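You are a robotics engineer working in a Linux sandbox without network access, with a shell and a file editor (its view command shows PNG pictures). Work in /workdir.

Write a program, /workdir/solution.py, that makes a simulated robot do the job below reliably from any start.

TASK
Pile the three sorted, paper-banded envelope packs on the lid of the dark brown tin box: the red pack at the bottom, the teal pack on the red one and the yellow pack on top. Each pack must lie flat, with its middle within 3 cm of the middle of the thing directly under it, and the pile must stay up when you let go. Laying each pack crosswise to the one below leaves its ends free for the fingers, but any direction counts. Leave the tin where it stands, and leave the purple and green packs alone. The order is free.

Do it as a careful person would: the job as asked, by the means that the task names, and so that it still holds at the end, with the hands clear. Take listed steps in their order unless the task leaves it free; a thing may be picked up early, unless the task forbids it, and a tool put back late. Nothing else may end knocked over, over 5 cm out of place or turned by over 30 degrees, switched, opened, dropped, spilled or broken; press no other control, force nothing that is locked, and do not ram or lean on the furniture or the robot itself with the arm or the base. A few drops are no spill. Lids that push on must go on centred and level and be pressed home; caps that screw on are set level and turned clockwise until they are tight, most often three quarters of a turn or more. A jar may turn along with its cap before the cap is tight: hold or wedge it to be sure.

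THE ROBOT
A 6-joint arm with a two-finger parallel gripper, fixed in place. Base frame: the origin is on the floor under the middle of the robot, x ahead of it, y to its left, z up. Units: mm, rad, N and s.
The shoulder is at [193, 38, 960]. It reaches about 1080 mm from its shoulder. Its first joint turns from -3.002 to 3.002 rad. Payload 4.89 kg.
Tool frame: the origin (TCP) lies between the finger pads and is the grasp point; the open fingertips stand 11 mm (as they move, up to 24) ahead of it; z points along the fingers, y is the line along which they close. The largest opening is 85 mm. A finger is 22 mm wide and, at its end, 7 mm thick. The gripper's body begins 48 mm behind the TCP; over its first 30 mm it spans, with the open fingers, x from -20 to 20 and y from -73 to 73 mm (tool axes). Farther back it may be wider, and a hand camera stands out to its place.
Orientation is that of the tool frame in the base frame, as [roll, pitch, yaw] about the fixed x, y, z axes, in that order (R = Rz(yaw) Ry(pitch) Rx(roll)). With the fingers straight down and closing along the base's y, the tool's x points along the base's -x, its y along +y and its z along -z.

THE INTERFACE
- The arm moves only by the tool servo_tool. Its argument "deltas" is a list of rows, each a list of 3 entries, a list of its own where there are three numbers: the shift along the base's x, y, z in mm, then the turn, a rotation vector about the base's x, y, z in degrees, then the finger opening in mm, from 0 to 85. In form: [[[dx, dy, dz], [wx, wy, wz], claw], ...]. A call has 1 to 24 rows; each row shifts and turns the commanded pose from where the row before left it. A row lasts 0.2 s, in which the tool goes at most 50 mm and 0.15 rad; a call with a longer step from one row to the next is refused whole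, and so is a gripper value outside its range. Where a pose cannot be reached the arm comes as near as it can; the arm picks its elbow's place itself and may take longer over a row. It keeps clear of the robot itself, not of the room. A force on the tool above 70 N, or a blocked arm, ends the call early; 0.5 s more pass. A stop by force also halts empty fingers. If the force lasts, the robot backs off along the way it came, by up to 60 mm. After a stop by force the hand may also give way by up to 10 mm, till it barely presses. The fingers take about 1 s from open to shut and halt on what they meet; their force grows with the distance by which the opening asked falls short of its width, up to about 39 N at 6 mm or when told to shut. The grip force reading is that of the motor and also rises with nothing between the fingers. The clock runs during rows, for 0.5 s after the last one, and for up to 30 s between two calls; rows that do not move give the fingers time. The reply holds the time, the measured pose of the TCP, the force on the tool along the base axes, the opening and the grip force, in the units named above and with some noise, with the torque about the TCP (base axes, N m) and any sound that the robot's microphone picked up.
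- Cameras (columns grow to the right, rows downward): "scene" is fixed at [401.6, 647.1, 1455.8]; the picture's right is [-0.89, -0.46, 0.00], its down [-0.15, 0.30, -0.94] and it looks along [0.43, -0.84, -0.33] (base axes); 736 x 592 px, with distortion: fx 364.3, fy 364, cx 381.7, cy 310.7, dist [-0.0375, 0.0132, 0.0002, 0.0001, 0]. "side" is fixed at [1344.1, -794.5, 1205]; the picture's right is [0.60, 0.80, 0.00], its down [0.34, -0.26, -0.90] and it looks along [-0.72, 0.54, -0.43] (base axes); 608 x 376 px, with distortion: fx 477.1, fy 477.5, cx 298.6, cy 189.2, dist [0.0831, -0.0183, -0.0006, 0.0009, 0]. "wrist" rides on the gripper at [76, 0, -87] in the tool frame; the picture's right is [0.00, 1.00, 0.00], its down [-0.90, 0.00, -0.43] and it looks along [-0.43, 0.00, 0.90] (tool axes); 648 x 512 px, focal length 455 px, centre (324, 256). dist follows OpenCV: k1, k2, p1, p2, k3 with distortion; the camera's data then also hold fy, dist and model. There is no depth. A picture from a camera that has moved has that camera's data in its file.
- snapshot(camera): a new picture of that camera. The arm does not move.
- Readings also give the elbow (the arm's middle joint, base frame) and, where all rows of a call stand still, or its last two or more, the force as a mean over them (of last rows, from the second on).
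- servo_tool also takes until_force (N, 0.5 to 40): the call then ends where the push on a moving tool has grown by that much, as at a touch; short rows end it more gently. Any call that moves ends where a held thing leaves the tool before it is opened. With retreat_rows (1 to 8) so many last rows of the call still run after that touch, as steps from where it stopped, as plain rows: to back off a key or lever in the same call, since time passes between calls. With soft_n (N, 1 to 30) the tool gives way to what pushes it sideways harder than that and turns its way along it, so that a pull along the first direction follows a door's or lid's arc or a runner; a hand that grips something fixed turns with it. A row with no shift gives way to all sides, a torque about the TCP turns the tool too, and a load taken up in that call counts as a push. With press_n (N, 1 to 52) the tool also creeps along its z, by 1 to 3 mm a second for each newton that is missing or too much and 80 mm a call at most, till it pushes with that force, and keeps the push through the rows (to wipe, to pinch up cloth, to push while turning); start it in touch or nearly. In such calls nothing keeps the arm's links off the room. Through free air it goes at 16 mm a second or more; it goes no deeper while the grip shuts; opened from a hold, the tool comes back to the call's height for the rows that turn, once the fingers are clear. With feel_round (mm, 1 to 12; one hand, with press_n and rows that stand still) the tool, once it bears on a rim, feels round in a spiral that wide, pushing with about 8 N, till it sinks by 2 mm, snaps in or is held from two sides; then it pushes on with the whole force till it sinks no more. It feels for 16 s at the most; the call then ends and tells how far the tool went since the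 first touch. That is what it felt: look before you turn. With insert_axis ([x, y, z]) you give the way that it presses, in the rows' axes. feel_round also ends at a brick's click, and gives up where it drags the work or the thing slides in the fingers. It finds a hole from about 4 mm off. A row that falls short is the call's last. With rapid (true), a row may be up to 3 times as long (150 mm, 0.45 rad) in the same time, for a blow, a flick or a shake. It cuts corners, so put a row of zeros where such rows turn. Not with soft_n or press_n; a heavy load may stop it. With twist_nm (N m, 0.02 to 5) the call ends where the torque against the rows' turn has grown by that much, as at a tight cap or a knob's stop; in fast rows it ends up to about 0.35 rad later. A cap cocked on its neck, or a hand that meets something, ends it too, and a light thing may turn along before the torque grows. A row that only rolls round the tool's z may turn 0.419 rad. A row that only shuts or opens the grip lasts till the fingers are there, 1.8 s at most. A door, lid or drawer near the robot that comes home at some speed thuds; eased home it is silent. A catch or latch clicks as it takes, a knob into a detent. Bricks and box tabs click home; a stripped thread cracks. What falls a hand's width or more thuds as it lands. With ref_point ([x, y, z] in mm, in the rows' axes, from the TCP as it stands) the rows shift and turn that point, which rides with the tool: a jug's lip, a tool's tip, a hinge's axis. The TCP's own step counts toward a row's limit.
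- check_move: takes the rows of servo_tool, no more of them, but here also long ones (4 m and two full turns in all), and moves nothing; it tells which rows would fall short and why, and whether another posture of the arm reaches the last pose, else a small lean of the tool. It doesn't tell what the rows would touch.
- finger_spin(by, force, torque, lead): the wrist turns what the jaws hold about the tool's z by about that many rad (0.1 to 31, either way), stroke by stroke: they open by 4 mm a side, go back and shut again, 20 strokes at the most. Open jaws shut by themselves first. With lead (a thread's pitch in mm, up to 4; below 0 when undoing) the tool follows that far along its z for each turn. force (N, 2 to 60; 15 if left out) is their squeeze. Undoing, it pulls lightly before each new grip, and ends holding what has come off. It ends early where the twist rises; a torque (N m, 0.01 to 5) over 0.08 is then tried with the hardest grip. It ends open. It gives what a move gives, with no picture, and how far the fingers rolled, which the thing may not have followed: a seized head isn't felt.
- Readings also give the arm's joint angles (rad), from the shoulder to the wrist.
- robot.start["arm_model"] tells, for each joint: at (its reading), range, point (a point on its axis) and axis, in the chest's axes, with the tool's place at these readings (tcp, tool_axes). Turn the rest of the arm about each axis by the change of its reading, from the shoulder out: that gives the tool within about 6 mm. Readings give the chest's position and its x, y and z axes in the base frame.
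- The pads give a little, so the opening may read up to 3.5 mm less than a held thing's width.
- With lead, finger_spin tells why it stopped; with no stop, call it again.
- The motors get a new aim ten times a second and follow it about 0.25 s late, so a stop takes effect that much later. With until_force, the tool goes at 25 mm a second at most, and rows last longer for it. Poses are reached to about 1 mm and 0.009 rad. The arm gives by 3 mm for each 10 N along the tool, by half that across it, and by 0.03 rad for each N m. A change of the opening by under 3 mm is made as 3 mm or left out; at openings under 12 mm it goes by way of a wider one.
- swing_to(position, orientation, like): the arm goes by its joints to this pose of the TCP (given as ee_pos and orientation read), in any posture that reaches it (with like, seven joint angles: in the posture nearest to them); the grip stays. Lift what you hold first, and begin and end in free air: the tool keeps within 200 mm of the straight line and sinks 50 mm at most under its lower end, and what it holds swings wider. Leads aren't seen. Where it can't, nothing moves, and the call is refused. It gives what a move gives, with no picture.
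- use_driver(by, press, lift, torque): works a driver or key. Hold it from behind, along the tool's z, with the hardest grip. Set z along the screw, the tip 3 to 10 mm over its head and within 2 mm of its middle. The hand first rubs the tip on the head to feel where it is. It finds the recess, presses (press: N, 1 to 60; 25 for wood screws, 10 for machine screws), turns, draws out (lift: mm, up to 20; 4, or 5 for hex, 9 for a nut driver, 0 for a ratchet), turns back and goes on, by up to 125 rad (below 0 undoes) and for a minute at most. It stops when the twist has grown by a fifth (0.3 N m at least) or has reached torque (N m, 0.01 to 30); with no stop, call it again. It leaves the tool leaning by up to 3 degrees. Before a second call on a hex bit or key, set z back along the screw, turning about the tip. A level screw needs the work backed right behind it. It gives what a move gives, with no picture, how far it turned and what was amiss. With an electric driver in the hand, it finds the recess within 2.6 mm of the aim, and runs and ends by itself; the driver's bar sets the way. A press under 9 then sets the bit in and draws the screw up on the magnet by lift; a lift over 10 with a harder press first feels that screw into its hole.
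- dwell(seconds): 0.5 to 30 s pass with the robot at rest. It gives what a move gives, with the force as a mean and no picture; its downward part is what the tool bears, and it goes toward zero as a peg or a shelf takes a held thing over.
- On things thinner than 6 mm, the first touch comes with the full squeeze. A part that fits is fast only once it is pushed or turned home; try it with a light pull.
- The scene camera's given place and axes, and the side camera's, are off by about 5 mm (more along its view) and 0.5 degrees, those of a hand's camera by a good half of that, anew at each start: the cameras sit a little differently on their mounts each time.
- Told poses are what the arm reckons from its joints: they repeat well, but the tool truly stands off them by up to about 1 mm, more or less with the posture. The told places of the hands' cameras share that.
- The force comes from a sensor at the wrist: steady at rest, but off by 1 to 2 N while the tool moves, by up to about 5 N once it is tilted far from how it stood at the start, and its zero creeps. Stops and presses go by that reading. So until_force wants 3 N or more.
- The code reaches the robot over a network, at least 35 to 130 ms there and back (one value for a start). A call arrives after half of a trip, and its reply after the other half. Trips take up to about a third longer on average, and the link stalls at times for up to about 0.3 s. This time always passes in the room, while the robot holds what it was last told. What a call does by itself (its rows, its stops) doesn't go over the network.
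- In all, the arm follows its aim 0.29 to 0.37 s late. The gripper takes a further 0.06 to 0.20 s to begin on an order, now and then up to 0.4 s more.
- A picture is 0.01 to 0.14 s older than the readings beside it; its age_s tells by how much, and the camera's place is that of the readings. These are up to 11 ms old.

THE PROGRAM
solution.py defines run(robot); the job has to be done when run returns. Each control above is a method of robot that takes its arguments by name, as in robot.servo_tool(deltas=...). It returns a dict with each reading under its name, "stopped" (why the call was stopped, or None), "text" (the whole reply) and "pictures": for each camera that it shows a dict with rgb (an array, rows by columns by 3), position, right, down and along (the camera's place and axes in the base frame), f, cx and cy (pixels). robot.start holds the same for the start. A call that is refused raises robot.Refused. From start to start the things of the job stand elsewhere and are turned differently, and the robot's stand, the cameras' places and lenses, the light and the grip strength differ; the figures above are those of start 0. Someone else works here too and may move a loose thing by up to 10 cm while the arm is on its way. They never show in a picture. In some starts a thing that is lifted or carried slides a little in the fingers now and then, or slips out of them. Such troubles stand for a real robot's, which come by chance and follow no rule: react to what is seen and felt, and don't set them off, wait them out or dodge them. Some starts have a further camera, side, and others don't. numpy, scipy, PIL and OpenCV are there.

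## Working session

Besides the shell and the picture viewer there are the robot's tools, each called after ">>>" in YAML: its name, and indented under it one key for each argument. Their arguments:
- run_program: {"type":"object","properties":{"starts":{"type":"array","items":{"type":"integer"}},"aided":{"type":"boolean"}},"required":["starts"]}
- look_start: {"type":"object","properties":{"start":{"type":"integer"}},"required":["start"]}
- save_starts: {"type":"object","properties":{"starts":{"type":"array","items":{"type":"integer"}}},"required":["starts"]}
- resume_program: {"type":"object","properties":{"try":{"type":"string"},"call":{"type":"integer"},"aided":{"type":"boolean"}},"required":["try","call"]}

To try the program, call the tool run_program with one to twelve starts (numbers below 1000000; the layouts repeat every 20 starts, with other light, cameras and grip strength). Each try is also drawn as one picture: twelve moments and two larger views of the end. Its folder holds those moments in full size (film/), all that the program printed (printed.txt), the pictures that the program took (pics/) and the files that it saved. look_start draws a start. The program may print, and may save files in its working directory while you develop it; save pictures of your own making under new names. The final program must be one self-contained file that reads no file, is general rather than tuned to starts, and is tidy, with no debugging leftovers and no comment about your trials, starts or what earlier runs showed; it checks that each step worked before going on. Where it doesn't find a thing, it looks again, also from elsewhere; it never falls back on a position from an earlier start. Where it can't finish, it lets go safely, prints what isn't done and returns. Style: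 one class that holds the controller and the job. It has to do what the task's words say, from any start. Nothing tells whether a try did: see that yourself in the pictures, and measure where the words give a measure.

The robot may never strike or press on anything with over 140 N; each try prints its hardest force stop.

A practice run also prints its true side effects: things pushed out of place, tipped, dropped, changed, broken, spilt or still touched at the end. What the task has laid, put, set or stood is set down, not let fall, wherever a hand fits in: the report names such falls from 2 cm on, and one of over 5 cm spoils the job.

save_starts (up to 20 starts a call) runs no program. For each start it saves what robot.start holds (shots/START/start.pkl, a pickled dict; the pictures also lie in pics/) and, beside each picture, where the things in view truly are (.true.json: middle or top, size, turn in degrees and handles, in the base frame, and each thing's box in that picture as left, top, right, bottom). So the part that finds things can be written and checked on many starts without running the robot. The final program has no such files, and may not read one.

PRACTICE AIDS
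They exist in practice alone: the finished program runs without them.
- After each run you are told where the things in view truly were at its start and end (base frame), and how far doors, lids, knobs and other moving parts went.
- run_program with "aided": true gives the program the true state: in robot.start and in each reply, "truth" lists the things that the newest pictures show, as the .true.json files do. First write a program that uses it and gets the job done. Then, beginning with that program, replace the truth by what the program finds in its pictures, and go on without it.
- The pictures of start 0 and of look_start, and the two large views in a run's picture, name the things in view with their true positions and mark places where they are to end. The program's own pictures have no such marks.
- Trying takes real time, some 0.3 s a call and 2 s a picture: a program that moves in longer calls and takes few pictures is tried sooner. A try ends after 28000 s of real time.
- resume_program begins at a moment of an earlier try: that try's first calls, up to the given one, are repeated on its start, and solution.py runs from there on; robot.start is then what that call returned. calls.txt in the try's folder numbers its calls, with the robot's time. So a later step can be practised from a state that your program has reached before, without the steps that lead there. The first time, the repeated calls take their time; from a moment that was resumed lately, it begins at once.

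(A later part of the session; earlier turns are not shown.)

```bash
cd /workdir && cat src/look.py src/plan.py
```

```text
    # ------------------------------------------------------------------- looking

    @staticmethod
    def require(condition, trouble):
        if not condition:
            raise RuntimeError(trouble)

    def doubt(self, condition, trouble):
        """Like require, for a sign that can mislead: it is heeded once, and then the view from above decides."""
        if not condition and trouble not in self.doubts:
            self.doubts.add(trouble)
            raise RuntimeError(trouble)

    def locate(self, name, views, fits):
        """A thing's pose, by the best of these fits or else by a search everywhere; None if it is not in the pictures."""
        if not any(share > 0.8 and count >= 30 for _, share, count in fits):
            heights = {self.table} | {self.top(other) for other in self.others(name) if name != "tin"}
            fits = fits + [self.fit(name, guess, views) for height in heights for guess in self.search(name, views, height)]
        fits = [fit for fit in fits if fit[1] > (0.55 if name == "tin" else 0.65) and fit[2] >= 30]
        return max(fits, key=lambda fit: fit[1] * fit[2])[0] if fits else None

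    def refind(self, name, views, before):
        """Bring a thing's pose up to date, or forget it. One that others hide stays where it shows best."""
        guesses = [before[name]] if name in before else []
        covers = [cover for cover in self.others(name) if guesses and self.rests_on(cover, name)]
        for cover in covers:
            shift = self.things[cover] - before.get(cover, self.things[cover])
            if np.linalg.norm(shift[:2]) > 15:
                guesses.append(before[name] + shift * [1, 1, 0, 0])
        fits = [self.fit(name, guess, views) for guess in guesses]
        pose = self.locate(name, views, fits)
        if covers and (pose is None or np.linalg.norm(pose[:3] - before[name][:3]) < 8):
            best = max(fits, key=lambda fit: fit[2])[0] if pose is None else pose
            pose = min(guesses, key=lambda guess: np.linalg.norm(guess[:2] - best[:2]))
        if pose is None:
            self.things.pop(name, None)
        else:
            self.things[name] = pose

    def lookouts(self, attempt):
        """Postures from which the whole front of the table is in view; they differ from one attempt to the next."""
        scatter = np.random.default_rng(attempt).uniform(-1, 1, (len(self.LOOKOUTS), 4)) * min(attempt, 1)
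        for x, y, z, roll in self.LOOKOUTS + scatter * [15, 40, 15, 12]:
            points = np.array([[x, y, z - drop] for drop in (0, 25, 50)])
            joints = self.inverse(points, self.frame(0.0, 0.0, np.radians(roll)), self.UPRIGHT)
            yield from joints[np.isfinite(joints[:, 0])][:1]

    def orient(self, views):
        """From the first pictures: white, the table, and the camera's place on its mount."""
        self.balance(views)
        self.require(self.find_edge(views), "the table's edge was not found")
        self.find_basket(views)
        for name in ("tin",) + self.ORDER:
            fits = [self.fit(name, guess, views) for guess in self.search(name, views, self.table)]
            pose, share, _ = max(fits, key=lambda fit: fit[2])
            if share > 0.25:
                self.things[name] = pose
        self.require(len(self.things) > 1, "the tin and the packs were not found")
        self.calibrate(views)

    def survey(self, attempt):
        """Look the whole table over and find everything anew."""
        self.opening = 85.0
        views = [self.snap() for joints in self.lookouts(attempt) if self.travel(joints)]
        self.require(len(views) > 2, "the arm could not get a view of the table")
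        if not self.mount.any():
            self.orient(views)
        self.require(self.find_edge(views), "the table's edge was not found")
        self.find_basket(views)
        before = dict(self.things)
        for name in sorted(self.ORDER, key=lambda pack: -before[pack][2] if pack in before else -np.inf) + ["tin"]:
            self.refind(name, views, before)
        self.find_clutter(views)

    def viewpoints(self, name):
        """Postures from which a thing is seen whole from above, the handiest first."""
        target = np.append(self.things[name][:2], self.top(name))
        grid = np.radians(list(itertools.product((-35, 0, 35), (0, 15, 30, 45), range(-180, 180, 45))))
        axes = self.frame(self.outward(target) + grid[:, 0], grid[:, 1], grid[:, 2])
        sight = axes @ [-0.3, 0.0, 0.954]
        joints = self.inverse(target - 340 * sight - axes @ self.LENS, axes, np.sign(self.joints[4]))
        cost = np.abs(joints - self.joints).max(1) + 8 * (1 + sight[:, 2])
        usable = self.clearance(joints, self.opening) > 30
        return joints[usable][np.argsort(cost[usable])]

    def look(self, name):
        """Measure a thing from above, from several sides if need be."""
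        tried = []
        for joints in self.viewpoints(name):
            if len(tried) < 3 and all(np.abs(joints - other).max() > 0.7 for other in tried):
                tried.append(joints)
                if self.travel(joints):
                    pose, share, count = self.fit(name, self.things[name], [self.snap()])
                    if share > 0.65 and count >= 28:
                        self.things[name] = pose
                        return
        raise RuntimeError(f"{self.called(name)} is no longer where it was")

    def glimpse(self, name, expected, view):
        """The pose of a pack right in front of the camera, or None if it is not about where it is expected."""
        pose, share, count = self.fit(name, expected, [view], reach=22.0, leeway=(30.0, 30.0, 10.0, 0.3))
        return pose if share > 0.6 and count >= 18 and abs(pose[2] - expected[2]) < 12 else None

    # ------------------------------------------------------------------ planning

    def level_joints(self, hands, back=0.0, up=0.0):
        """Joint angles for rows of level hand poses [x, y, z, heading], drawn back and raised by so much."""
        points = hands[..., :3] - back * self.along(hands[..., 3]) + up * self.UP
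        joints = self.inverse(points, self.level(hands[..., 3]), self.LEVEL)
        # With the last joint turned the other way, the forearm would be under the hand.
        return np.where(joints[..., 5:] > 0, joints, np.nan)

    def pinches(self, name, pose):
        """The level hand poses that can pinch an overhanging pack, and what speaks against each."""
        x, y, heading = (a.ravel() for a in np.meshgrid(np.arange(-52, 53, 3.25), np.arange(-34.5, 35, 3.45),
                                                        np.radians(np.arange(-75, 41, 7.5))))
        depth = np.minimum(self.PACK[0] / 2 - np.abs(x), self.PACK[1] / 2 - np.abs(y))
        tips = self.placed(np.stack([x, y, np.full(x.shape, self.PACK[2] / 2)], -1), pose)
        hands = np.column_stack([tips - self.tip(self.PACK[2]) * self.along(heading), heading])
        keep = (depth < 28) & (self.inland(tips) < -12)
        hands, depth = hands[keep], depth[keep]
        keep = self.clearance(self.level_joints(hands), self.PACK[2], {name: pose}, pads=False) > 2
        hands, depth = hands[keep], depth[keep]
        ways = [self.level_joints(hands, back, up) for back, up in ((0, 0), (self.STAND_OFF, 0), (self.STAND_OFF, 80), (0, 80))]
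        gap = np.min([self.clearance(joints, self.REACHING, self.others(name)) for joints in ways], axis=0)
        bend = np.abs(np.array(ways)[..., 4]).min(0)
        cost = 1.2 * np.maximum(26 - depth, 0) + np.maximum(18 - gap, 0) + 15 * np.maximum(0.6 - bend, 0)
        return hands[gap > 8], cost[gap > 8]

    def plan_laying(self, name, support, holds, headings, costs, finger_gap=FINGER_GAP):
        """Of these ways to hold a pack, the best one to lay it on the support: cost, its number and the hand's pose."""
        place, size = self.things[support], self.size(support)
        number, heading = (a.ravel() for a in np.meshgrid(np.arange(len(holds)), np.radians(np.arange(-90, 46, 5))))
        finger = np.array([[self.tip(self.PACK[2]) - back, s * wide, 0] for back, wide in ((0, 11), (45, 15)) for s in (-1, 1)])
        corners = self.turned(finger - holds[number, None, :3], heading[:, None])
        sides = self.along(place[3] + np.arange(4) * np.pi / 2)
        shifts = np.maximum(size[[0, 1, 0, 1]] / 2 + finger_gap - (corners @ sides.T).min(1), 0)
        offset = shifts.min(1)
        centres = place[:3] + size[2] * self.UP + offset[:, None] * sides[shifts.argmin(1)]
        hands = np.column_stack([centres - self.turned(holds[number, :3], heading), heading])
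        cost = costs[number] + 0.4 * offset + np.maximum(offset - 11, 0) + 2 * np.abs(heading - headings[number])
        if name != self.ORDER[-1]:  # The next pack is laid best over a long side that faces the arm.
            facing = np.abs(np.sin(heading + holds[number, 3] - self.outward(place) + np.radians(5)))
            cost += 17 * self.ramp(facing, 0.7, 0.35)
        best = np.flatnonzero((offset < self.ALLOWED + 8) & np.isfinite(self.level_joints(hands)[:, 0]))
        best = best[np.argsort(cost[best])[:1500]]
        ways = [self.level_joints(hands[best], back, up) for back, up in ((0, 0), (self.STAND_OFF, 0), (0, self.CARRY), (self.STAND_OFF, 90))]
        gap = np.min([self.clearance(joints, self.RELEASING, self.others(name), load=False) for joints in ways], axis=0)
        bend = np.abs(np.array(ways)[..., 4]).min(0)
        cost = np.where(gap > 2.5, cost[best] + np.maximum(8 - gap, 0) + 15 * np.maximum(0.6 - bend, 0), np.inf)
        if not np.isfinite(cost).any():
            return np.inf, None, None
        return cost.min(), number[best[cost.argmin()]], hands[best[cost.argmin()]]

    def plan_transfer(self, name, pose, support):
        """The best pinch of a pack in this pose for laying it on the support: its cost and the hand's pose."""
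        hands, costs = self.pinches(name, pose)
        cost, number, _ = self.plan_laying(name, support, self.relative(hands, pose), hands[:, 3], costs)
        return cost, None if number is None else hands[number]

    def tracks(self, name, things):
        """For each place along the table's edge, the best free track of two legs that a pack can slide there on."""
        pose, cells = self.things[name], self.cells(self.table + 8)
        gaps = [self.CELL * cv2.distanceTransform(1 - self.clutter, cv2.DIST_L2, 5)]
        gaps += [self.box_distance(cells, place, self.size(other)) for other, place in things.items()]
        footprint = (self.stencil(self.PACK, pose[3])[1] <= 0).astype(np.uint8)
        room = cv2.erode(np.min(gaps, axis=0).astype(np.float32), footprint)

        offset, heading = self.edge
        inset = np.clip(np.abs(self.along(pose[3] - heading)) @ self.PACK / 2 - 46, 16, 30)
        along_edge = self.along(heading + np.pi / 2)[:2]
        stations = (offset + inset) * self.along(heading)[:2] + (pose[:2] @ along_edge + np.arange(-700, 701, 25))[:, None] * along_edge
        bends = pose[:2] + np.array(list(itertools.product(range(-360, 41, 40), range(-320, 321, 40))))
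        bends = np.vstack([pose[:2], bends[self.inland(bends) > inset + 40]])
        shares = np.linspace(0, 1, 25)[:, None]
        first = pose[:2] + shares * (bends - pose[:2])[:, None]
        second = bends[:, None, None] + shares * (stations - bends[:, None])[:, :, None]
        points = np.concatenate([np.broadcast_to(first[:, None], second.shape), second], 2).reshape(-1, 50, 2)
        gap = np.nan_to_num(self.sample(room, ((points - cells[0, 0, :2]) / self.CELL)[..., ::-1]), nan=-50)
        steps = np.linalg.norm(np.diff(points, axis=1, prepend=points[:, :1]), axis=-1)
        free = (gap >= np.minimum(gap[:, :1] - 3 + 0.06 * steps.cumsum(1), 10)).all(1)
        cost = np.where(free, (steps * (1 + np.maximum(35 - gap, 0) / 8)).sum(1) / 40, np.inf).reshape(len(bends), -1)
        tracks = [(cost[bend, i], np.array([pose[:2], bends[bend], stations[i]])) for i, bend in enumerate(cost.argmin(0))]
        return sorted((track for track in tracks if np.isfinite(track[0])), key=lambda track: track[0])

    def stances(self, spot, opening):
        """Tool axes with the fingers more or less down, and the grasp points that put their lowest edge on a spot."""
        outward = np.degrees(self.outward(spot))
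        stances = [(heading, 0, 0) for heading in range(-180, 180, 30)]
        stances += [(outward + turn, tilt, roll) for turn in range(-80, 81, 20)
                    for tilt, roll in ((15, 0), (15, 180), (30, 0), (28, 180), (40, 0))]
        axes = self.frame(*np.radians(stances).T)
        return spot - self.tip(opening) * axes[..., 2] + 11 * np.sign(np.round(axes[:, 2:, 0], 3)) * axes[..., 0], axes

    def best_stance(self, name, points, axes, cost, shifts, opening, least_gap):
        """Of these tool poses, the best one for working on a pack through these shifts, or None."""
        joints = self.inverse(points[:, None] + shifts, axes[:, None], self.UPRIGHT)
        gap = self.clearance(joints.reshape(-1, 6), opening, self.others(name)).reshape(joints.shape[:2])
        usable = (gap.min(1) > least_gap) & (np.abs(np.diff(joints, axis=1)).max((1, 2)) < 1.0)
        if not usable.any():
            return None
        cost = cost + 6 * np.arccos(np.minimum(-axes[:, 2, 2], 1)) + np.maximum(14 - gap, 0).mean(1)
        cost += np.abs(joints[:, 0, 5]) / 3 + 10 * np.maximum(0.7 - joints[:, 0, 2], 0)
        best = np.argmin(np.where(usable, cost, np.inf))
        return points[best], axes[best]

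    def plan_press(self, name, track):
        """How to press on a pack all along a track: the grasp point at the touch and the tool's axes, or None."""
        pose = self.things[name]
        points, axes = self.stances(np.append(pose[:2], self.top(name)), self.PRESSING)
        aside = np.repeat(list(itertools.product((-15, 0, 20), (-14, 0, 14), (0,))), len(points), axis=0)
        points, axes = np.tile(points, (9, 1)) + aside, np.tile(axes, (9, 1, 1))
        tips = pose[:3] + aside[:, None] + np.array([[-1], [1]]) * (self.PRESSING / 2 + 4) * axes[:, None, :, 1]
        keep = (np.abs(self.turned(tips - pose[:3], -pose[3])) < self.PACK / 2 - [10, 10, 0]).all((1, 2))
        keep &= (self.inland(tips[..., :2] + track[-1] - track[0]) > 12).all(1)
        shifts = np.vstack([np.linspace(a, b, 8) for a, b in zip(track, track[1:])]) - track[0]
        shifts = np.vstack([[(0, 0, 110), (0, 0, 55)], np.pad(shifts, ((0, 0), (0, 1))), [(*shifts[-1], 60)]])
        return self.best_stance(name, points[keep], axes[keep], np.linalg.norm(aside[keep], axis=1) / 6, shifts, self.PRESSING, 9)

    def plan_slide(self, name, appraise):
        """The cheapest way to slide a pack to the edge, given what each place there costs: track and press, or None."""
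        best, plan = np.inf, None
        for cost, track in self.tracks(name, self.others(name)):
            if cost + 8 >= best:
                break
            cost += appraise(np.append(track[-1], self.things[name][2:]))
            if cost < best and (press := self.plan_press(name, track)):
                best, plan = cost, (track, *press)
        return plan
```

```bash
cd /workdir && cat src/job.py; cat dev.py 2>/dev/null || cat src/dev.py
```

```text
    # ------------------------------------------------------------------- the job

    @staticmethod
    def called(name):
        return "the tin" if name == "tin" else f"the {name} pack"

    def touch(self, height, reach):
        """Feel downward for a surface that the hand should meet at this height; False if there is none in reach."""
        point = self.aim[0] * [1, 1, 0]
        if not self.line(point + (height + reach) * self.UP, until_force=5):
            return True
        self.rest()
        self.unloaded = self.force[2]
        return not self.line(point + (height - 0.7 * reach) * self.UP, step=0.7, until_force=4.5)

    def drag(self, goal):
        """Move the pressing fingers to a place, keeping their pressure even."""
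        start = self.aim[0][:2]
        for point in np.linspace(start, goal, int(np.linalg.norm(goal - start) / 60) + 2)[1:]:
            height = self.aim[0][2] + np.clip((self.force[2] - self.unloaded - 5.5) / 4, -2.5, 2.5)
            self.require(self.line(np.append(point, height), step=12), "the hand was stopped while sliding a pack")

    def follow_pack(self, name, expected):
        """Note where the pack under the hand is now."""
        pose = self.glimpse(name, np.append(expected, self.things[name][2:]), self.snap())
        self.require(pose is not None, f"{self.called(name)} is not under the fingers")
        self.things[name] = np.array([*pose[:2], self.things[name][2], pose[3]])

    def learn_height(self, error):
        """Correct the table's height, which the pictures cannot tell from the camera's place along the fingers."""
        self.table += error
        self.mount[:3] -= error * np.array([0.0, -0.43, 0.9])
        self.things = {name: pose + [0, 0, error, 0] for name, pose in self.things.items()}
        self.table_felt = True

    def slide(self, name, track, point, axes):
        """Press on a pack and slide it along a track until it overhangs the table's edge."""
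        self.opening = self.PRESSING
        above = point + 110 * self.UP
        self.require(self.travel(self.inverse(above, axes, self.UPRIGHT)[0]) and self.settle(above, axes),
                     f"the arm could not get over {self.called(name)}")
        touched = self.touch(point[2], 8.0 if self.table_felt else 20.0)
        error = self.pose[0][2] - point[2]
        self.require(touched and error < 25, f"{self.called(name)} was not felt where it was seen")
        self.follow_pack(name, track[0])
        self.require(np.linalg.norm(self.things[name][:2] - track[0]) < 10, f"{self.called(name)} has been moved")
        if not self.table_felt and error < 14:
            self.learn_height(error)
        self.line(self.aim[0] - 2 * self.UP)
        last_leg = track[2] - track[1]
        short = track[2] - last_leg * min(1.0, 30 / max(np.linalg.norm(last_leg), 1.0))
        for goal in (track[1], short, track[2]):
            if np.linalg.norm(goal - self.things[name][:2]) > 4:
                self.drag(self.aim[0][:2] + goal - self.things[name][:2])
                self.follow_pack(name, goal)
        self.line(self.aim[0] + 60 * self.UP)

    def bring_to_edge(self, name, support):
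        """Slide a pack to the handiest place at the edge; False if another had to be slid out of its way instead."""
        plan = self.plan_slide(name, lambda pose: self.plan_transfer(name, pose, support)[0])
        if plan:
            self.slide(name, *plan)
            return True
        for other in self.ORDER[self.ORDER.index(name) + 1:]:
            tracks = self.tracks(name, {n: pose for n, pose in self.others(name).items() if n != other})
            if other in self.things and tracks:
                lane = tracks[0][1][1:, 1]
                plan = self.plan_slide(other, lambda pose: 0 if np.abs(pose[1] - lane).min() > 220 else np.inf)
                if plan:
                    self.slide(other, *plan)
                    return False
        raise RuntimeError(f"there is no free way to slide {self.called(name)} to the table's edge")

    def hand(self):
        """The level hand's measured pose: x, y, z and heading."""
        return np.append(self.pose[0], np.arctan2(self.pose[1][1, 2], self.pose[1][0, 2]))

    def go_level(self, hand, back=0.0, up=0.0):
        """Take the level hand through free air to a pose, drawn back and raised by so much."""
        return self.travel(self.level_joints(hand, back, up)[0]) and self.settle(
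            hand[:3] - back * self.along(hand[3]) + up * self.UP, self.level(hand[3]))

    def gripping(self):
        return self.reply["grip_width"] > self.PACK[2] / 2

    def take(self, hold):
        """Count a pack that lies like this in the level hand as part of the hand."""
        rim = self.placed(self.outline(self.PACK) + self.PACK[2] / 2 * self.UP, hold)
        self.held = np.column_stack([rim @ self.level(0.0), np.full(len(rim), self.PACK[2] / 2)])

    def seen_hold(self, name, expected, view):
        """How the camera sees the pack lie in the hand."""
        self.require(self.gripping(), f"{self.called(name)} is not in the fingers")
        return self.relative(self.hand(), self.fit_held(name, self.compose(self.hand(), expected), view))

    def pinch(self, name, hand):
        """Pinch an overhanging pack. Gives its pose in the hand, as it is and as the camera sees it."""
        self.opening = self.REACHING
        self.require(self.go_level(hand, self.STAND_OFF), f"the arm could not get in front of {self.called(name)}")
        self.require(self.line(hand[:3], step=5, until_force=5), f"the fingers met something at {self.called(name)}")
        self.grip(0.0)
        self.require(self.reply["grip_width"] < self.PACK[2] + 3, f"the fingers did not shut on {self.called(name)}")
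        hold = self.relative(self.hand(), self.things[name])
        hold[2] = -self.PACK[2] / 2
        seen = self.seen_hold(name, hold, self.snap())
        self.doubt(np.linalg.norm(seen[:2] - hold[:2]) < 15, f"{self.called(name)} seems to have been moved at the edge")
        self.take(hold)
        self.origin = hand
        del self.things[name]
        return hold, seen

    def lift(self, height):
        """Raise the pinched pack to a height, and take it in over the table as far as there is room."""
        rise = np.linspace(15, height - self.origin[2], 12)[:, None]
        for reach in (70, 45, 20, 0):
            way = self.origin + rise * np.append(self.UP, 0) + np.minimum(rise - 15, reach) * np.append(self.along(self.edge[1]), 0)
            if self.clearance(self.level_joints(way), self.PACK[2]).min() > 7:
                break
        self.line(way[0, :3], step=5)
        self.follow(way[1:, :3], self.level(way[1:, 3]))

    def let_go(self):
        """Open the level hand a little, draw it back and raise it."""
        self.held = None
        self.grip(max(self.opening, self.RELEASING))
        self.rest(2)
        self.line(self.aim[0] - self.STAND_OFF * self.aim[1][:, 2], step=8)
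        self.line(self.aim[0] + 90 * self.UP)

    def lay(self, name, support, hold, seen):
        """Carry the pinched pack to the pile and set it down on the support."""
        self.lift(self.top(support) + self.PACK[2] / 2 + self.CARRY)
        finger_gap = self.FINGER_GAP
        for _ in range(5):
            self.require(self.gripping(), f"{self.called(name)} is not in the fingers")
            hand = self.plan_laying(name, support, hold[None], self.hand()[3:], np.zeros(1), finger_gap)[2]
            self.require(hand is not None, f"{self.called(name)} cannot be laid as it is held")
            arrived = self.travel(self.level_joints(hand, up=self.CARRY)[0]) and self.go_level(hand, up=self.HOVER)
            self.require(self.gripping(), f"{self.called(name)} is not in the fingers")
            self.require(arrived, "the arm could not get over the pile")
            view = self.snap()
            now = self.seen_hold(name, hold, view)
            slid = min(now - seen, now - hold, key=lambda change: np.linalg.norm(change[:2]))
            share = self.fit(support, self.things[support], [view], reach=6.0, leeway=(2.0, 2.0, 0.0, 0.03))[1]
            self.doubt(share > 0.35, f"{self.called(support)} seems to have been moved from under the hand")
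            if np.linalg.norm(slid[:2]) > 5:
                hold, seen = hold + slid, now
                self.take(hold)
                continue
            touched = self.touch(hand[2], 10.0)
            self.require(self.gripping(), f"{self.called(name)} is not in the fingers")
            self.require(touched, f"{self.called(support)} was not felt under {self.called(name)}")
            if self.pose[0][2] < hand[2] + 4:
                self.things[name] = self.compose(hand, hold)
                self.let_go()
                return
            # The lower finger has come down on the support.
            finger_gap += 4
            self.line(hand[:3] + self.HOVER * self.UP, step=15)
        raise RuntimeError(f"{self.called(name)} did not come to lie on {self.called(support)}")

    def nudge(self, name, support):
        """Push a pack by its side toward the middle of its support; False if the hand cannot get there."""
        pose = self.things[name]
        middle = self.relative(pose, self.things[support])[:2]
        side = np.argmax(np.abs(middle))
        way = self.turned(np.sign(middle[side]) * np.eye(3)[side], pose[3])
        points, axes = self.stances(pose[:3] + 6 * self.UP - (self.PACK[side] / 2 + 10) * way, 0.0)
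        shifts = np.array([70 * self.UP - 20 * way, -20 * way, abs(middle[side]) * way])
        plan = self.best_stance(name, points, axes, 4 * np.abs(axes[..., 0] @ way), shifts, 0.0, 3)
        if plan:
            (above, beside, end), axes = plan[0] + shifts, plan[1]
            self.opening = 0.0
            self.require(self.travel(self.inverse(above, axes, self.UPRIGHT)[0]) and self.settle(above, axes)
                         and self.line(beside, until_force=4) and self.line(end, step=3, until_force=5),
                         f"the hand was stopped while putting {self.called(name)} right")
            self.things[name] = pose + np.append(abs(middle[side]) * way, 0.0)
            self.line(end - 10 * way)
            self.line(self.aim[0] + 70 * self.UP)
        return bool(plan)

    def back_off(self):
        """After trouble: lay back what the hand holds, and get the hand clear."""
        if self.held is not None and self.gripping():
            self.line(self.aim[0] + 25 * self.UP)
            self.go_level(self.origin, up=self.CARRY)
            self.touch(self.origin[2], 10.0)
            self.let_go()
        elif self.held is None and abs(self.pose[1][2, 2]) < 0.2:
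            self.let_go()
        else:
            self.held = None
            self.line(np.append(self.aim[0][:2], max(self.aim[0][2], self.table + 220)))

    def pile(self):
        """What lies in the pile in the right order, from the tin up."""
        pile = ["tin"] if "tin" in self.things else []
        for name in self.ORDER:
            if not pile or name not in self.things or not self.rests_on(name, pile[-1]):
                break
            pile.append(name)
        return pile

    def advance(self):
        """Check the top of the pile and take the next step; True if the pile stands finished."""
        pile = self.pile()
        self.require(pile, "the tin was not found")
        support = pile[-1]
        self.look(support)
        if len(pile) > 1:
            if self.offset(support, pile[-2]) > self.UNTIDY and self.nudge(support, pile[-2]):
                return False
            self.require(self.offset(support, pile[-2]) < self.ALLOWED, f"{self.called(support)} lies too far off the middle")
        if len(pile) > len(self.ORDER):
            return True
        name = self.ORDER[len(pile) - 1]
        self.require(name in self.things, f"{self.called(name)} was not found")
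        if self.bring_to_edge(name, support):
            hand = self.plan_transfer(name, self.things[name], support)[1]
            self.require(hand is not None, f"{self.called(name)} cannot be pinched where it lies")
            self.lay(name, support, *self.pinch(name, hand))
        return False

    def report(self):
        """Print, for each pack, how it lies or that it is not in its place."""
        pile = self.pile()
        for name, support in zip(self.ORDER, ("tin",) + self.ORDER):
            if name not in pile:
                print(f"Not done: {self.called(name)} is not on {self.called(support)}.")
            else:
                offset = self.offset(name, support)
                print(f"{'Done' if offset < self.ALLOWED else 'Not done'}: {self.called(name)} lies "
                      f"{offset:.0f} mm from the middle of {self.called(support)}.")

    def run(self):
        """Look, take one step, and look again, until the pile stands."""
        for attempt in range(self.ROUNDS):
            try:
                self.survey(attempt)
                if self.advance():
                    break
            except (RuntimeError, self.robot.Refused) as trouble:
                print(f"Looking again: {trouble}.")
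                with contextlib.suppress(self.robot.Refused):
                    self.back_off()
        self.report()


def run(robot):
    PackPiler(robot).run()


# ---- development logging (not part of the final program)
import pickle, time, traceback
np.set_printoptions(precision=1, suppress=True, linewidth=200)
LOG = open("log.txt", "w")
def say(*a):
    print(*a, file=LOG, flush=True)
def fmt(a):
    if isinstance(a, np.ndarray):
        if a.shape == (4,): return "[%.1f %.1f %.1f %.1fd]" % (*a[:3], np.degrees(a[3]))
        if a.shape == (3, 3): return "R"
        if a.shape == (6,): return "q" + str(np.round(a, 2).tolist())
        return str(a).replace("\n", "") if a.size < 10 else "arr"
    if isinstance(a, (tuple, list)): return "(" + ", ".join(fmt(x) for x in a[:5]) + ")"
    if isinstance(a, SimpleNamespace): return "v%s" % getattr(a, "num", "")
    if isinstance(a, float): return "%.2f" % a
    return str(a)[:40] if not callable(a) else "f"
class Spy:
    def __init__(s, robot): s.r = robot; s.start = robot.start; s.Refused = robot.Refused; s.n = 0; s.shots = 0; s.truth = None
    def __getattr__(s, name):
        def call(**k):
            s.n += 1
            r = getattr(s.r, name)(**k)
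            if name == "snapshot":
                s.shots += 1
                if r.get("truth"):
                    t = r["truth"]; t = t["things"] if isinstance(t, dict) else t
                    s.truth = [x for x in t if x["name"][:3] in ("env", "sea")]
                    say("      #%d pic%d truth" % (s.n, s.shots), " | ".join("%s %s y%.0f t%.0f" % (x["name"][:3], np.array(x["centre"]).astype(int), x["yaw"], x["tilt"]) for x in s.truth))
                else: say("      #%d pic%d" % (s.n, s.shots))
            else:
                say("      #%d %s t%.1f n%d pos%s F%s w%.1f %s %s" % (s.n, name[:5], r["time"], len(k.get("deltas", [])), np.array(r["ee_pos"]), np.array(r["ft_force"]), r["grip_width"], r["stopped"] or "", " ".join(l for l in r["text"].splitlines() if "ound" in l or "thud" in l)[:100]))
            return r
        return call
def wrap(name):
    f = getattr(PackPiler, name)
    def g(self, *a, **k):
        big = name in ("survey", "slide", "pinch", "lay", "back_off", "look", "nudge", "bring_to_edge")
        if big:
            say(">>", name, *map(fmt, a))
            st = {k: v for k, v in self.__dict__.items() if k not in ("robot", "reply")}
            pickle.dump(st, open("state_%03d_%s.pkl" % (self.robot.n, name), "wb"))
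        t = time.process_time()
        r = f(self, *a, **k)
        say("  <", name, *map(fmt, a), "->", fmt(r), "cpu %.1f" % (time.process_time() - t))
        if name == "survey":
            say("   things", {n: fmt(p) for n, p in self.things.items()}, "edge", fmt(self.edge), "table %.1f" % self.table, "basket", self.basket, "mount", np.round(self.mount, 3).tolist())
        return r
    setattr(PackPiler, name, g)
for n in "survey slide pinch lay back_off look nudge bring_to_edge fit touch plan_slide seen_hold learn_height travel".split():
    if hasattr(PackPiler, n): wrap(n)
_snap = PackPiler.snap
def snap(self):
    v = _snap(self); v.num = self.robot.shots
    st = {k: x for k, x in self.__dict__.items() if k not in ("robot", "reply", "clutter")}; st["grip"] = self.reply["grip_width"]; st["truth"] = self.robot.truth
    pickle.dump(st, open("pic_%03d.pkl" % v.num, "wb"))
    return v
PackPiler.snap = snap
TROUBLES = []
_req = PackPiler.require
def req(c, t):
    if not c:
        say("!!", t); TROUBLES.append(t)
        if len(TROUBLES) > 4: raise KeyboardInterrupt
    _req(c, t)
PackPiler.require = staticmethod(req)
_doubt = PackPiler.doubt
def doubt(self, c, t):
    if not c: say("!? ", t)
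    _doubt(self, c, t)
PackPiler.doubt = doubt
def run(robot):
    b = PackPiler(Spy(robot))
    try: b.run()
    except KeyboardInterrupt: print("DEV ABORT", TROUBLES[-1])
    print("time", b.reply["time"], "calls", b.robot.n, "pics", b.robot.shots)
```

```bash
cd /workdir && ls runs | tail -30; grep -n -E "seen_hold|>> lay|!!|touch|  < lay" runs/018_start213/log.txt | cut -c1-220; echo; grep -n -E "seen_hold|>> lay|!!|touch|  < lay" runs/018_start222/log.txt | cut -c1-220
```

```text
016_start107
016_start108
016_start109
016_start110
016_start111
016_start112
017_start40
017_start41
017_start42
017_start43
017_start44
017_start45
017_start46
017_start47
017_start48
017_start49
017_start50
017_start51
018_start213
018_start214
018_start215
018_start216
018_start217
018_start218
018_start219
018_start220
018_start221
018_start222
018_start223
018_start225
57:  < touch 763.38 20.00 -> True cpu 0.0
89:  < seen_hold red [83.3 19.2 -8.0 52.1d] v10 -> [86.2 21.4 -8.0 52.8d] cpu 0.1
91:>> lay red tin [83.3 19.2 -8.0 52.1d] [86.2 21.4 -8.0 52.8d]
101:  < seen_hold red [83.3 19.2 -8.0 52.1d] v11 -> [83.2 23.0 -8.0 53.8d] cpu 0.1
106:  < touch 836.67 10.00 -> True cpu 0.0
111:  < lay red tin [83.3 19.2 -8.0 52.1d] [86.2 21.4 -8.0 52.8d] -> None cpu 0.3
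204:  < touch 768.10 8.00 -> True cpu 0.0
233:  < seen_hold teal [84.0 20.2 -8.0 52.2d] v27 -> [86.8 21.8 -8.0 53.1d] cpu 0.1
235:>> lay teal red [84.0 20.2 -8.0 52.2d] [86.8 21.8 -8.0 53.1d]
245:  < seen_hold teal [84.0 20.2 -8.0 52.2d] v28 -> [93.0 14.2 -8.0 52.6d] cpu 0.1
254:  < seen_hold teal [90.3 12.5 -8.0 51.8d] v29 -> [84.5 20.7 -8.0 52.8d] cpu 0.1
263:  < seen_hold teal [84.5 20.7 -8.0 52.8d] v30 -> [93.8 14.2 -8.0 53.0d] cpu 0.1
272:  < seen_hold teal [93.8 14.2 -8.0 53.0d] v31 -> [85.1 20.7 -8.0 53.6d] cpu 0.1
281:  < seen_hold teal [85.1 20.7 -8.0 53.6d] v32 -> [93.3 13.9 -8.0 53.7d] cpu 0.1
291:  < touch 741.67 10.00 -> True cpu 0.0
357:  < touch 765.80 8.00 -> True cpu 0.0
376:  < seen_hold teal [83.6 18.9 -8.0 51.8d] v40 -> [87.7 21.2 -8.0 52.7d] cpu 0.1
378:>> lay teal red [83.6 18.9 -8.0 51.8d] [87.7 21.2 -8.0 52.7d]
388:  < seen_hold teal [83.6 18.9 -8.0 51.8d] v41 -> [92.3 14.8 -8.0 52.4d] cpu 0.1
397:  < seen_hold teal [88.2 12.5 -8.0 51.5d] v42 -> [85.8 19.9 -8.0 52.7d] cpu 0.2
406:  < seen_hold teal [85.8 19.9 -8.0 52.7d] v43 -> [84.3 20.6 -8.0 53.3d] cpu 0.1
411:  < touch 852.67 10.00 -> True cpu 0.0
416:  < lay teal red [83.6 18.9 -8.0 51.8d] [87.7 21.2 -8.0 52.7d] -> None cpu 0.7
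478:  < touch 765.80 8.00 -> True cpu 0.0
506:  < seen_hold yellow [81.8 -2.1 -8.0 30.1d] v53 -> [83.9 -0.3 -8.0 30.1d] cpu 0.1
508:>> lay yellow teal [81.8 -2.1 -8.0 30.1d] [83.9 -0.3 -8.0 30.1d]
518:  < seen_hold yellow [81.8 -2.1 -8.0 30.1d] v54 -> [86.4 -2.0 -8.0 30.0d] cpu 0.1
523:  < touch 868.67 10.00 -> True cpu 0.0
528:  < lay yellow teal [81.8 -2.1 -8.0 30.1d] [83.9 -0.3 -8.0 30.1d] -> None cpu 0.3

57:  < touch 776.34 20.00 -> True cpu 0.0
87:  < seen_hold red [46.0 56.4 -8.0 38.0d] v10 -> [49.1 56.6 -8.0 37.9d] cpu 0.1
89:>> lay red tin [46.0 56.4 -8.0 38.0d] [49.1 56.6 -8.0 37.9d]
99:  < seen_hold red [46.0 56.4 -8.0 38.0d] v11 -> [46.6 55.1 -8.0 37.8d] cpu 0.1
104:  < touch 838.07 10.00 -> True cpu 0.0
109:  < lay red tin [46.0 56.4 -8.0 38.0d] [49.1 56.6 -8.0 37.9d] -> None cpu 0.3
159:  < touch 769.50 8.00 -> True cpu 0.0
187:  < seen_hold teal [83.4 20.0 -8.0 52.6d] v21 -> [86.6 18.7 -8.0 53.1d] cpu 0.1
189:>> lay teal red [83.4 20.0 -8.0 52.6d] [86.6 18.7 -8.0 53.1d]
199:  < seen_hold teal [83.4 20.0 -8.0 52.6d] v22 -> [81.1 23.6 -8.0 54.2d] cpu 0.1
204:  < touch 854.07 10.00 -> True cpu 0.0
209:  < lay teal red [83.4 20.0 -8.0 52.6d] [86.6 18.7 -8.0 53.1d] -> None cpu 0.3
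271:  < touch 767.20 8.00 -> True cpu 0.0
301:  < seen_hold yellow [82.0 -3.0 -8.0 29.8d] v32 -> [84.3 -4.3 -8.0 29.5d] cpu 0.1
303:>> lay yellow teal [82.0 -3.0 -8.0 29.8d] [84.3 -4.3 -8.0 29.5d]
313:  < seen_hold yellow [82.0 -3.0 -8.0 29.8d] v33 -> [83.8 -4.0 -8.0 29.8d] cpu 0.1
318:  < touch 870.07 10.00 -> True cpu 0.0
323:  < lay yellow teal [82.0 -3.0 -8.0 29.8d] [84.3 -4.3 -8.0 29.5d] -> None cpu 0.3
```

```bash
cd /workdir && cat t16.py; echo ------; cat t22.py; echo -----; cat t19.py
```

```text
from t14 import *
import sys
np.set_printoptions(precision=1,suppress=True,linewidth=250)
D=((0,0,0),(-20,0,0),(0,10,0),(0,-10,0),(0,0,.08),(0,45,0),(0,-45,0),(-30,0,0)); A=[]
for run,k,n in inhand(sys.argv[1:]):
    b,v=shot(run,k); T=b.T[n]; h=b.hand(); out=[]; row=[]
    be,r,e=b.scan(n,v)
    for d in D:
        g=b.compose(h+[*b.turned([d[0],d[1],0],h[3]),d[2]],b.relative(h,T)); p=b.fit_held(n,g,v); x=b.relative(h,p)-b.relative(h,T); out.append('(%3.0f%4.0f%4.0f)'%(x[0],x[1],np.degrees(x[3])))
        row.append((np.hypot(*x[:2]),np.hypot(*(p-g)[:2])))
    A.append(row)
    if row[0][0]>7: print(run[4:],k,n[0],len(be),len(e),*out)
A=np.array(A); print(len(A),'err med',np.median(A[...,0],0),'90%',np.percentile(A[...,0],90,0),'max',A[...,0].max(0))
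print('alarm share',(A[...,1]>15).mean(0))
------
from t14 import *
import sys,pickle
np.set_printoptions(precision=1,suppress=True,linewidth=250)
for run in sys.argv[1:]:
    last=None
    for run,k,n in inhand([run]):
        b=state(f'runs/{run}/pic_{k:03d}.pkl'); t=b.truth[util.NAMES.index(n)]
        T=np.array([*t['centre'],np.radians(t['yaw'])]); r=b.relative(b.hand(),T)
        if last is not None and last[0]==k-1:
            d=r-last[1]
            if np.linalg.norm(d[:3])>2.5: print(run,k,n,'hold',last[1][:3],'moved',d[:3],round(np.degrees(d[3])),'tilt',t['tilt'],'grip',b.grip if not callable(b.grip) else '')
        last=(k,r)
-----
from off import *
import sys
np.set_printoptions(precision=0,suppress=True,linewidth=250)
ims=[]
for run,k,n in eval(sys.argv[1]):
    b,v=shot(run,k); T=b.T[n]; be,r,e=b.scan(n,v); eye=b.eye(v)
    m=np.ascontiguousarray((255*(v.rgb/255.)**.6).astype('u1'))
    for x,y in zip(be,r):
        for s in(-1,1):
            q=b.project(v,eye+y*b.along(x)+[0,0,s*6.9])[0]; cv2.circle(m,tuple(q.round().astype(int)),1,(255,0,255),-1)
    for x in e:
        q=b.project(v,eye+100*b.along(x)+np.array([[0,0,-12],[0,0,12]]))[0].round().astype(int); cv2.line(m,tuple(q[0]),tuple(q[1]),(255,0,0),1)
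    marks=np.array([(x,y,z) for x in (-146,-38,38,146) for y in (-111,111) for z in (0,32)])/2
    for q in b.project(v,b.placed(marks,T))[0]: cv2.circle(m,tuple(q.round().astype(int)),2,(0,255,0),-1)
    ims.append(cv2.resize(m[:,220:430],None,fx=1.5,fy=1.5))
    side=eye+r[:,None]*b.along(be); print(run,k,b.box_distance(side,T-[0,0,100,0],b.PACK+[0,0,200])[::2], b.mount[:3])
show(ims,len(ims))
```

```bash
cd /workdir && python3 t19.py "[('018_start213',27,'teal'),('018_start213',28,'teal'),('018_start213',29,'teal'),('018_start213',41,'teal')]"; grep -E "truth" runs/018_start222/log.txt | tail -22 | cut -c1-260; cat runs/018_start222/printed.txt; grep -E "things|>> |look" runs/018_start222/log.txt | cut -c1-330
```

```text
018_start213 27 [ 1. -5. -4. -4. -7. -4. -4. -4. -4. -3. -3. -3. -2. -2. -3. -1. -2. -1. -3. -4.] [ 2. -1. -3.]
018_start213 28 [87. -3. -2. -2. -3. -0. -2. -2. -2. -4. -4. -3.  1. -0.  0. -1. -1. -0.  1.  1.  0.] [ 2. -1. -3.]
018_start213 29 [-1.  1. -4. -1. -1. -1.  1. -1. -1. -1. -0. -0. -2.  1. -1. -0. -1.  1.  0.  1.] [ 2. -1. -3.]
018_start213 41 [43. -3. -3. -3. -3. -3. -3. -3. -3. -3. -2. -2. -4.  1. -3. -0. -2. -1. -0.  1.] [ 2. -1. -3.]
      #85 pic18 truth env [ 723 -388  838] y28 t0 | sea [ 725 -379  782] y-19 t0 | env [ 747 -601  743] y0 t0 | env [805 -11 743] y0 t0
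      #90 pic19 truth env [ 723 -388  838] y28 t0 | sea [ 725 -379  782] y-19 t0 | env [ 659 -602  743] y0 t0 | env [805 -11 743] y0 t0
      #93 pic20 truth env [ 723 -388  838] y28 t0 | sea [ 725 -379  782] y-19 t0 | env [ 625 -603  743] y0 t0 | env [805 -11 743] y0 t0
      #102 pic21 truth env [ 723 -388  838] y28 t0 | sea [ 725 -379  782] y-19 t0 | env [ 625 -602  743] y0 t0 | env [805 -11 743] y0 t0
      #109 pic22 truth env [ 723 -388  838] y28 t0 | sea [ 725 -379  782] y-19 t0 | env [ 716 -367  896] y11 t0 | env [805 -11 743] y0 t0
      #121 pic23 truth env [ 723 -389  838] y28 t0 | sea [ 725 -379  782] y-19 t0 | env [ 717 -367  854] y11 t0 | env [805 -11 743] y0 t0
      #124 pic24 truth env [ 723 -389  838] y28 t0 | sea [ 725 -379  782] y-19 t0 | env [ 717 -367  854] y11 t0 | env [805 -11 743] y0 t0
      #127 pic25 truth env [ 723 -389  838] y28 t0 | sea [ 725 -379  782] y-19 t0 | env [ 717 -367  854] y11 t0 | env [805 -11 743] y0 t0
      #130 pic26 truth env [ 723 -389  838] y28 t0 | sea [ 725 -379  782] y-19 t0 | env [ 717 -367  854] y11 t0 | env [805 -11 743] y0 t0
      #133 pic27 truth env [ 723 -389  838] y28 t0 | sea [ 725 -379  782] y-19 t0 | env [ 717 -367  854] y11 t0 | env [805 -11 743] y0 t0
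      #136 pic28 truth env [ 723 -389  838] y28 t0 | sea [ 725 -379  782] y-19 t0 | env [ 717 -367  854] y11 t0 | env [805 -11 743] y0 t0
      #143 pic29 truth env [ 723 -389  838] y28 t0 | sea [ 725 -379  782] y-19 t0 | env [ 717 -367  854] y11 t0 | env [805 -11 743] y0 t0
      #149 pic30 truth env [ 723 -389  838] y28 t0 | sea [ 725 -379  782] y-19 t0 | env [ 717 -367  854] y11 t0 | env [660 -11 743] y0 t0
      #152 pic31 truth env [ 723 -389  838] y28 t0 | sea [ 725 -379  782] y-19 t0 | env [ 717 -367  854] y11 t0 | env [626 -12 743] y0 t0
      #162 pic32 truth env [ 723 -389  838] y28 t0 | sea [ 725 -379  782] y-19 t0 | env [ 717 -367  854] y11 t0 | env [626 -12 743] y0 t0
      #169 pic33 truth env [ 723 -389  838] y28 t0 | sea [ 725 -379  782] y-19 t0 | env [ 717 -367  854] y11 t0 | env [ 715 -359  912] y-40 t0
      #181 pic34 truth env [ 723 -389  838] y28 t0 | sea [ 725 -379  782] y-19 t0 | env [ 717 -367  854] y11 t0 | env [ 715 -359  870] y-41 t0
      #184 pic35 truth env [ 723 -389  838] y28 t0 | sea [ 725 -379  782] y-19 t0 | env [ 717 -367  854] y11 t0 | env [ 715 -359  870] y-41 t0
      #187 pic36 truth env [ 723 -389  838] y28 t0 | sea [ 725 -379  782] y-19 t0 | env [ 717 -367  854] y11 t0 | env [ 715 -359  870] y-41 t0
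      #190 pic37 truth env [ 723 -389  838] y28 t0 | sea [ 725 -379  782] y-19 t0 | env [ 717 -367  854] y11 t0 | env [ 715 -359  870] y-41 t0
      #193 pic38 truth env [ 723 -389  838] y28 t0 | sea [ 725 -379  782] y-19 t0 | env [ 717 -367  854] y11 t0 | env [ 715 -359  870] y-41 t0
      #196 pic39 truth env [ 723 -389  838] y28 t0 | sea [ 725 -379  782] y-19 t0 | env [ 717 -367  854] y11 t0 | env [ 715 -359  870] y-41 t0
Done: the red pack lies 10 mm from the middle of the tin.
Done: the teal pack lies 22 mm from the middle of the red pack.
Done: the yellow pack lies 9 mm from the middle of the teal pack.
time 350.2 calls 196 pics 39
>> survey 0
   things {'tin': '[726.4 -377.0 744.2 -18.3d]', 'red': '[833.6 -181.0 744.2 0.1d]', 'teal': '[747.5 -601.2 744.2 -0.2d]', 'yellow': '[805.7 -10.4 744.2 0.0d]'} edge (598.01, 0.00) table 744.2 basket [996. 276.] mount [1.303, 3.611, 0.286, -0.008, 0.003, 0.001]
>> look tin
  < look tin -> None cpu 0.1
>> bring_to_edge red tin
>> slide red [[ 833.6 -181. ] [ 833.6 -181. ] [ 625.2 -181.2]] [ 833.6 -181.   776.3] R
>> pinch red [554.5 -198.2 743.1 -37.5d]
>> lay red tin [46.0 56.4 -8.0 38.0d] [49.1 56.6 -8.0 37.9d]
>> survey 1
   things {'tin': '[725.7 -377.1 735.1 -18.2d]', 'teal': '[747.3 -601.7 735.1 -0.1d]', 'yellow': '[805.9 -10.3 735.1 0.1d]', 'red': '[723.1 -387.2 830.1 27.9d]'} edge (598.09, 0.00) table 735.1 basket [992. 280.] mount [1.303, -0.321, 8.515, -0.008, 0.003, 0.001]
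>> look red
  < look red -> None cpu 0.1
>> bring_to_edge teal red
>> slide teal [[ 747.3 -601.7] [ 747.3 -601.7] [ 625.2 -601.7]] [ 753.3 -604.   769.5] R
>> pinch teal [558.7 -547.9 743.1 -52.5d]
>> lay teal red [83.4 20.0 -8.0 52.6d] [86.6 18.7 -8.0 53.1d]
>> survey 2
   things {'tin': '[725.7 -377.1 735.1 -18.2d]', 'yellow': '[805.7 -10.3 735.1 0.1d]', 'red': '[723.8 -386.8 830.1 27.8d]', 'teal': '[717.4 -365.9 846.1 11.2d]'} edge (598.00, 0.00) table 735.1 basket [992. 280.] mount [1.303, -0.321, 8.515, -0.008, 0.003, 0.001]
>> look teal
  < look teal -> None cpu 0.1
>> bring_to_edge yellow teal
>> slide yellow [[805.7 -10.3] [805.7 -10.3] [625.1 -10.3]] [805.7 -10.3 767.2] R
>> pinch yellow [556.1 32.9 743.1 -30.0d]
>> lay yellow teal [82.0 -3.0 -8.0 29.8d] [84.3 -4.3 -8.0 29.5d]
>> survey 3
   things {'tin': '[725.7 -377.1 735.1 -18.2d]', 'red': '[723.8 -386.8 830.1 27.8d]', 'teal': '[717.7 -365.7 846.1 11.0d]', 'yellow': '[715.7 -357.1 862.1 -40.4d]'} edge (597.97, 0.00) table 735.1 basket [992. 280.] mount [1.303, -0.321, 8.515, -0.008, 0.003, 0.001]
>> look yellow
  < look yellow -> None cpu 0.1
```

View /workdir/v/a.png

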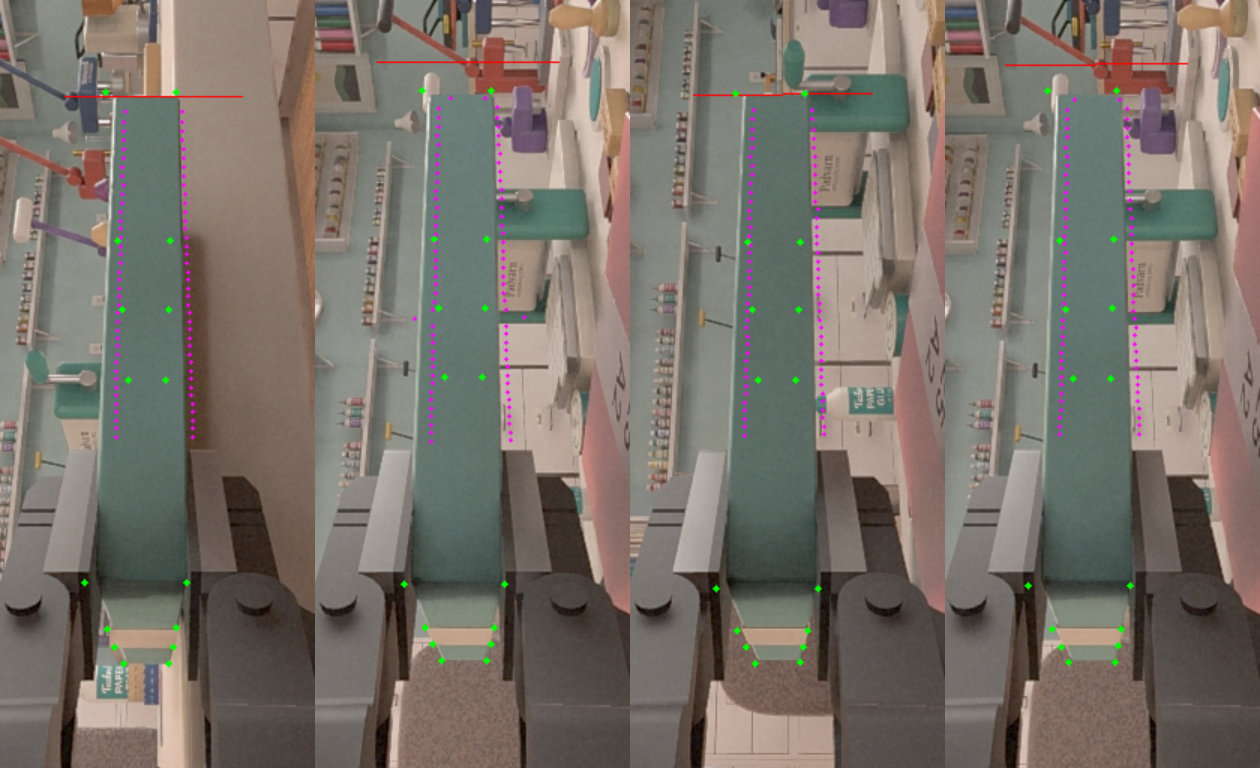

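```bash
cd /workdir && cp -r src src_018 && for f in head motion vision look plan job; do awk -v f=$f 'length>120{print f":"NR": ("length") "$0}' src/$f.py; done; which black pyflakes flake8 pylint ruff
```

```text
head:35: (151)     LOOKOUTS = np.array([(540, -480, 1190, 197), (680, -300, 1100, -110), (620, -150, 1190, 180), (680, -50, 1140, 110), (620, 170, 1190, 180)], float)
motion:21: (129)         return np.concatenate([self.turned(inner[..., :3], outer[..., 3]) + outer[..., :3], outer[..., 3:] + inner[..., 3:]], -1)
motion:25: (128)         return np.concatenate([self.turned(pose[..., :3] - outer[..., :3], -outer[..., 3]), pose[..., 3:] - outer[..., 3:]], -1)
motion:109: (131)         pads = [(side * x, s * (half + out), tip - back, radius) for s in (-1, 1) for side in (-1, 1) for x, out, back, radius in (
motion:188: (126)         count = int(max(least, np.ceil(np.linalg.norm(end[0] - start[0]) / step), np.ceil(np.linalg.norm(turn) * 300 / step)))
motion:225: (137)         longest = max(np.linalg.norm(np.diff(point, axis=0), axis=1).max() / 42, (turns[1:] * turns[:-1].inv()).magnitude().max() / 0.13)
motion:237: (129)         ways = [[start] + rise + detour + descent[::-1] + [goal] for rise in rises for detour in detours for descent in descents]
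motion:258: (126)             self.read(self.robot.swing_to(position=point[0].tolist(), like=np.insert(self.turnover(posture), 2, 0.0).tolist(),
vision:46: (123)         return colours[np.isfinite(colours[..., 0]) & (self.inland(cells) > 20) & (cells[..., 0] < self.FIELD[0][1] - 150)]
vision:68: (126)                 tint = self.ramp(match.real, 0.2, 0.75) * self.ramp(np.abs(match.imag) / (0.4 + np.abs(match.real)), 0.4, 0.2)
vision:70: (139)                     tint = np.maximum(tint * self.ramp(colour[..., 2] - colour[..., 1] + light, -0.1, -0.5), self.ramp(light, -0.55, -1.0))
vision:139: (121)         """The edges that bound a thing's colour in a picture: points on them, their way, and the way into the colour."""
vision:194: (126)         return np.concatenate([((self.project(t.view, self.placed(t.points, pose))[0] - t.pixels) * t.normals).sum(1)[t.found]
vision:305: (124)             bare |= self.box_distance(self.cells(pose[2]), pose, self.size(name)) < 12 + 0.7 * (self.top(name) - self.table)
look:15: (122)         """A thing's pose, by the best of these fits or else by a search everywhere; None if it is not in the pictures."""
look:18: (124)             fits = fits + [self.fit(name, guess, views) for height in heights for guess in self.search(name, views, height)]
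plan:21: (128)         ways = [self.level_joints(hands, back, up) for back, up in ((0, 0), (self.STAND_OFF, 0), (self.STAND_OFF, 80), (0, 80))]
plan:31: (128)         finger = np.array([[self.tip(self.PACK[2]) - back, s * wide, 0] for back, wide in ((0, 11), (45, 15)) for s in (-1, 1)])
plan:44: (142)         ways = [self.level_joints(hands[best], back, up) for back, up in ((0, 0), (self.STAND_OFF, 0), (0, self.CARRY), (self.STAND_OFF, 90))]
plan:69: (136)         stations = (offset + inset) * self.along(heading)[:2] + (pose[:2] @ along_edge + np.arange(-700, 701, 25))[:, None] * along_edge
plan:80: (123)         tracks = [(cost[bend, i], np.array([pose[:2], bends[bend], stations[i]])) for i, bend in enumerate(cost.argmin(0))]
plan:115: (130)         return self.best_stance(name, points[keep], axes[keep], np.linalg.norm(aside[keep], axis=1) / 6, shifts, self.PRESSING, 9)
job:106: (121)         self.doubt(np.linalg.norm(seen[:2] - hold[:2]) < 15, f"{self.called(name)} seems to have been moved at the edge")
job:116: (132)             way = self.origin + rise * np.append(self.UP, 0) + np.minimum(rise - 15, reach) * np.append(self.along(self.edge[1]), 0)
job:213: (126)             self.require(self.offset(support, pile[-2]) < self.ALLOWED, f"{self.called(support)} lies too far off the middle")which: no black in (/usr/local/sbin:/usr/local/bin:/usr/sbin:/usr/bin:/sbin:/bin)
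which: no pyflakes in (/usr/local/sbin:/usr/local/bin:/usr/sbin:/usr/bin:/sbin:/bin)
which: no flake8 in (/usr/local/sbin:/usr/local/bin:/usr/sbin:/usr/bin:/sbin:/bin)
which: no pylint in (/usr/local/sbin:/usr/local/bin:/usr/sbin:/usr/bin:/sbin:/bin)
which: no ruff in (/usr/local/sbin:/usr/local/bin:/usr/sbin:/usr/bin:/sbin:/bin)
```

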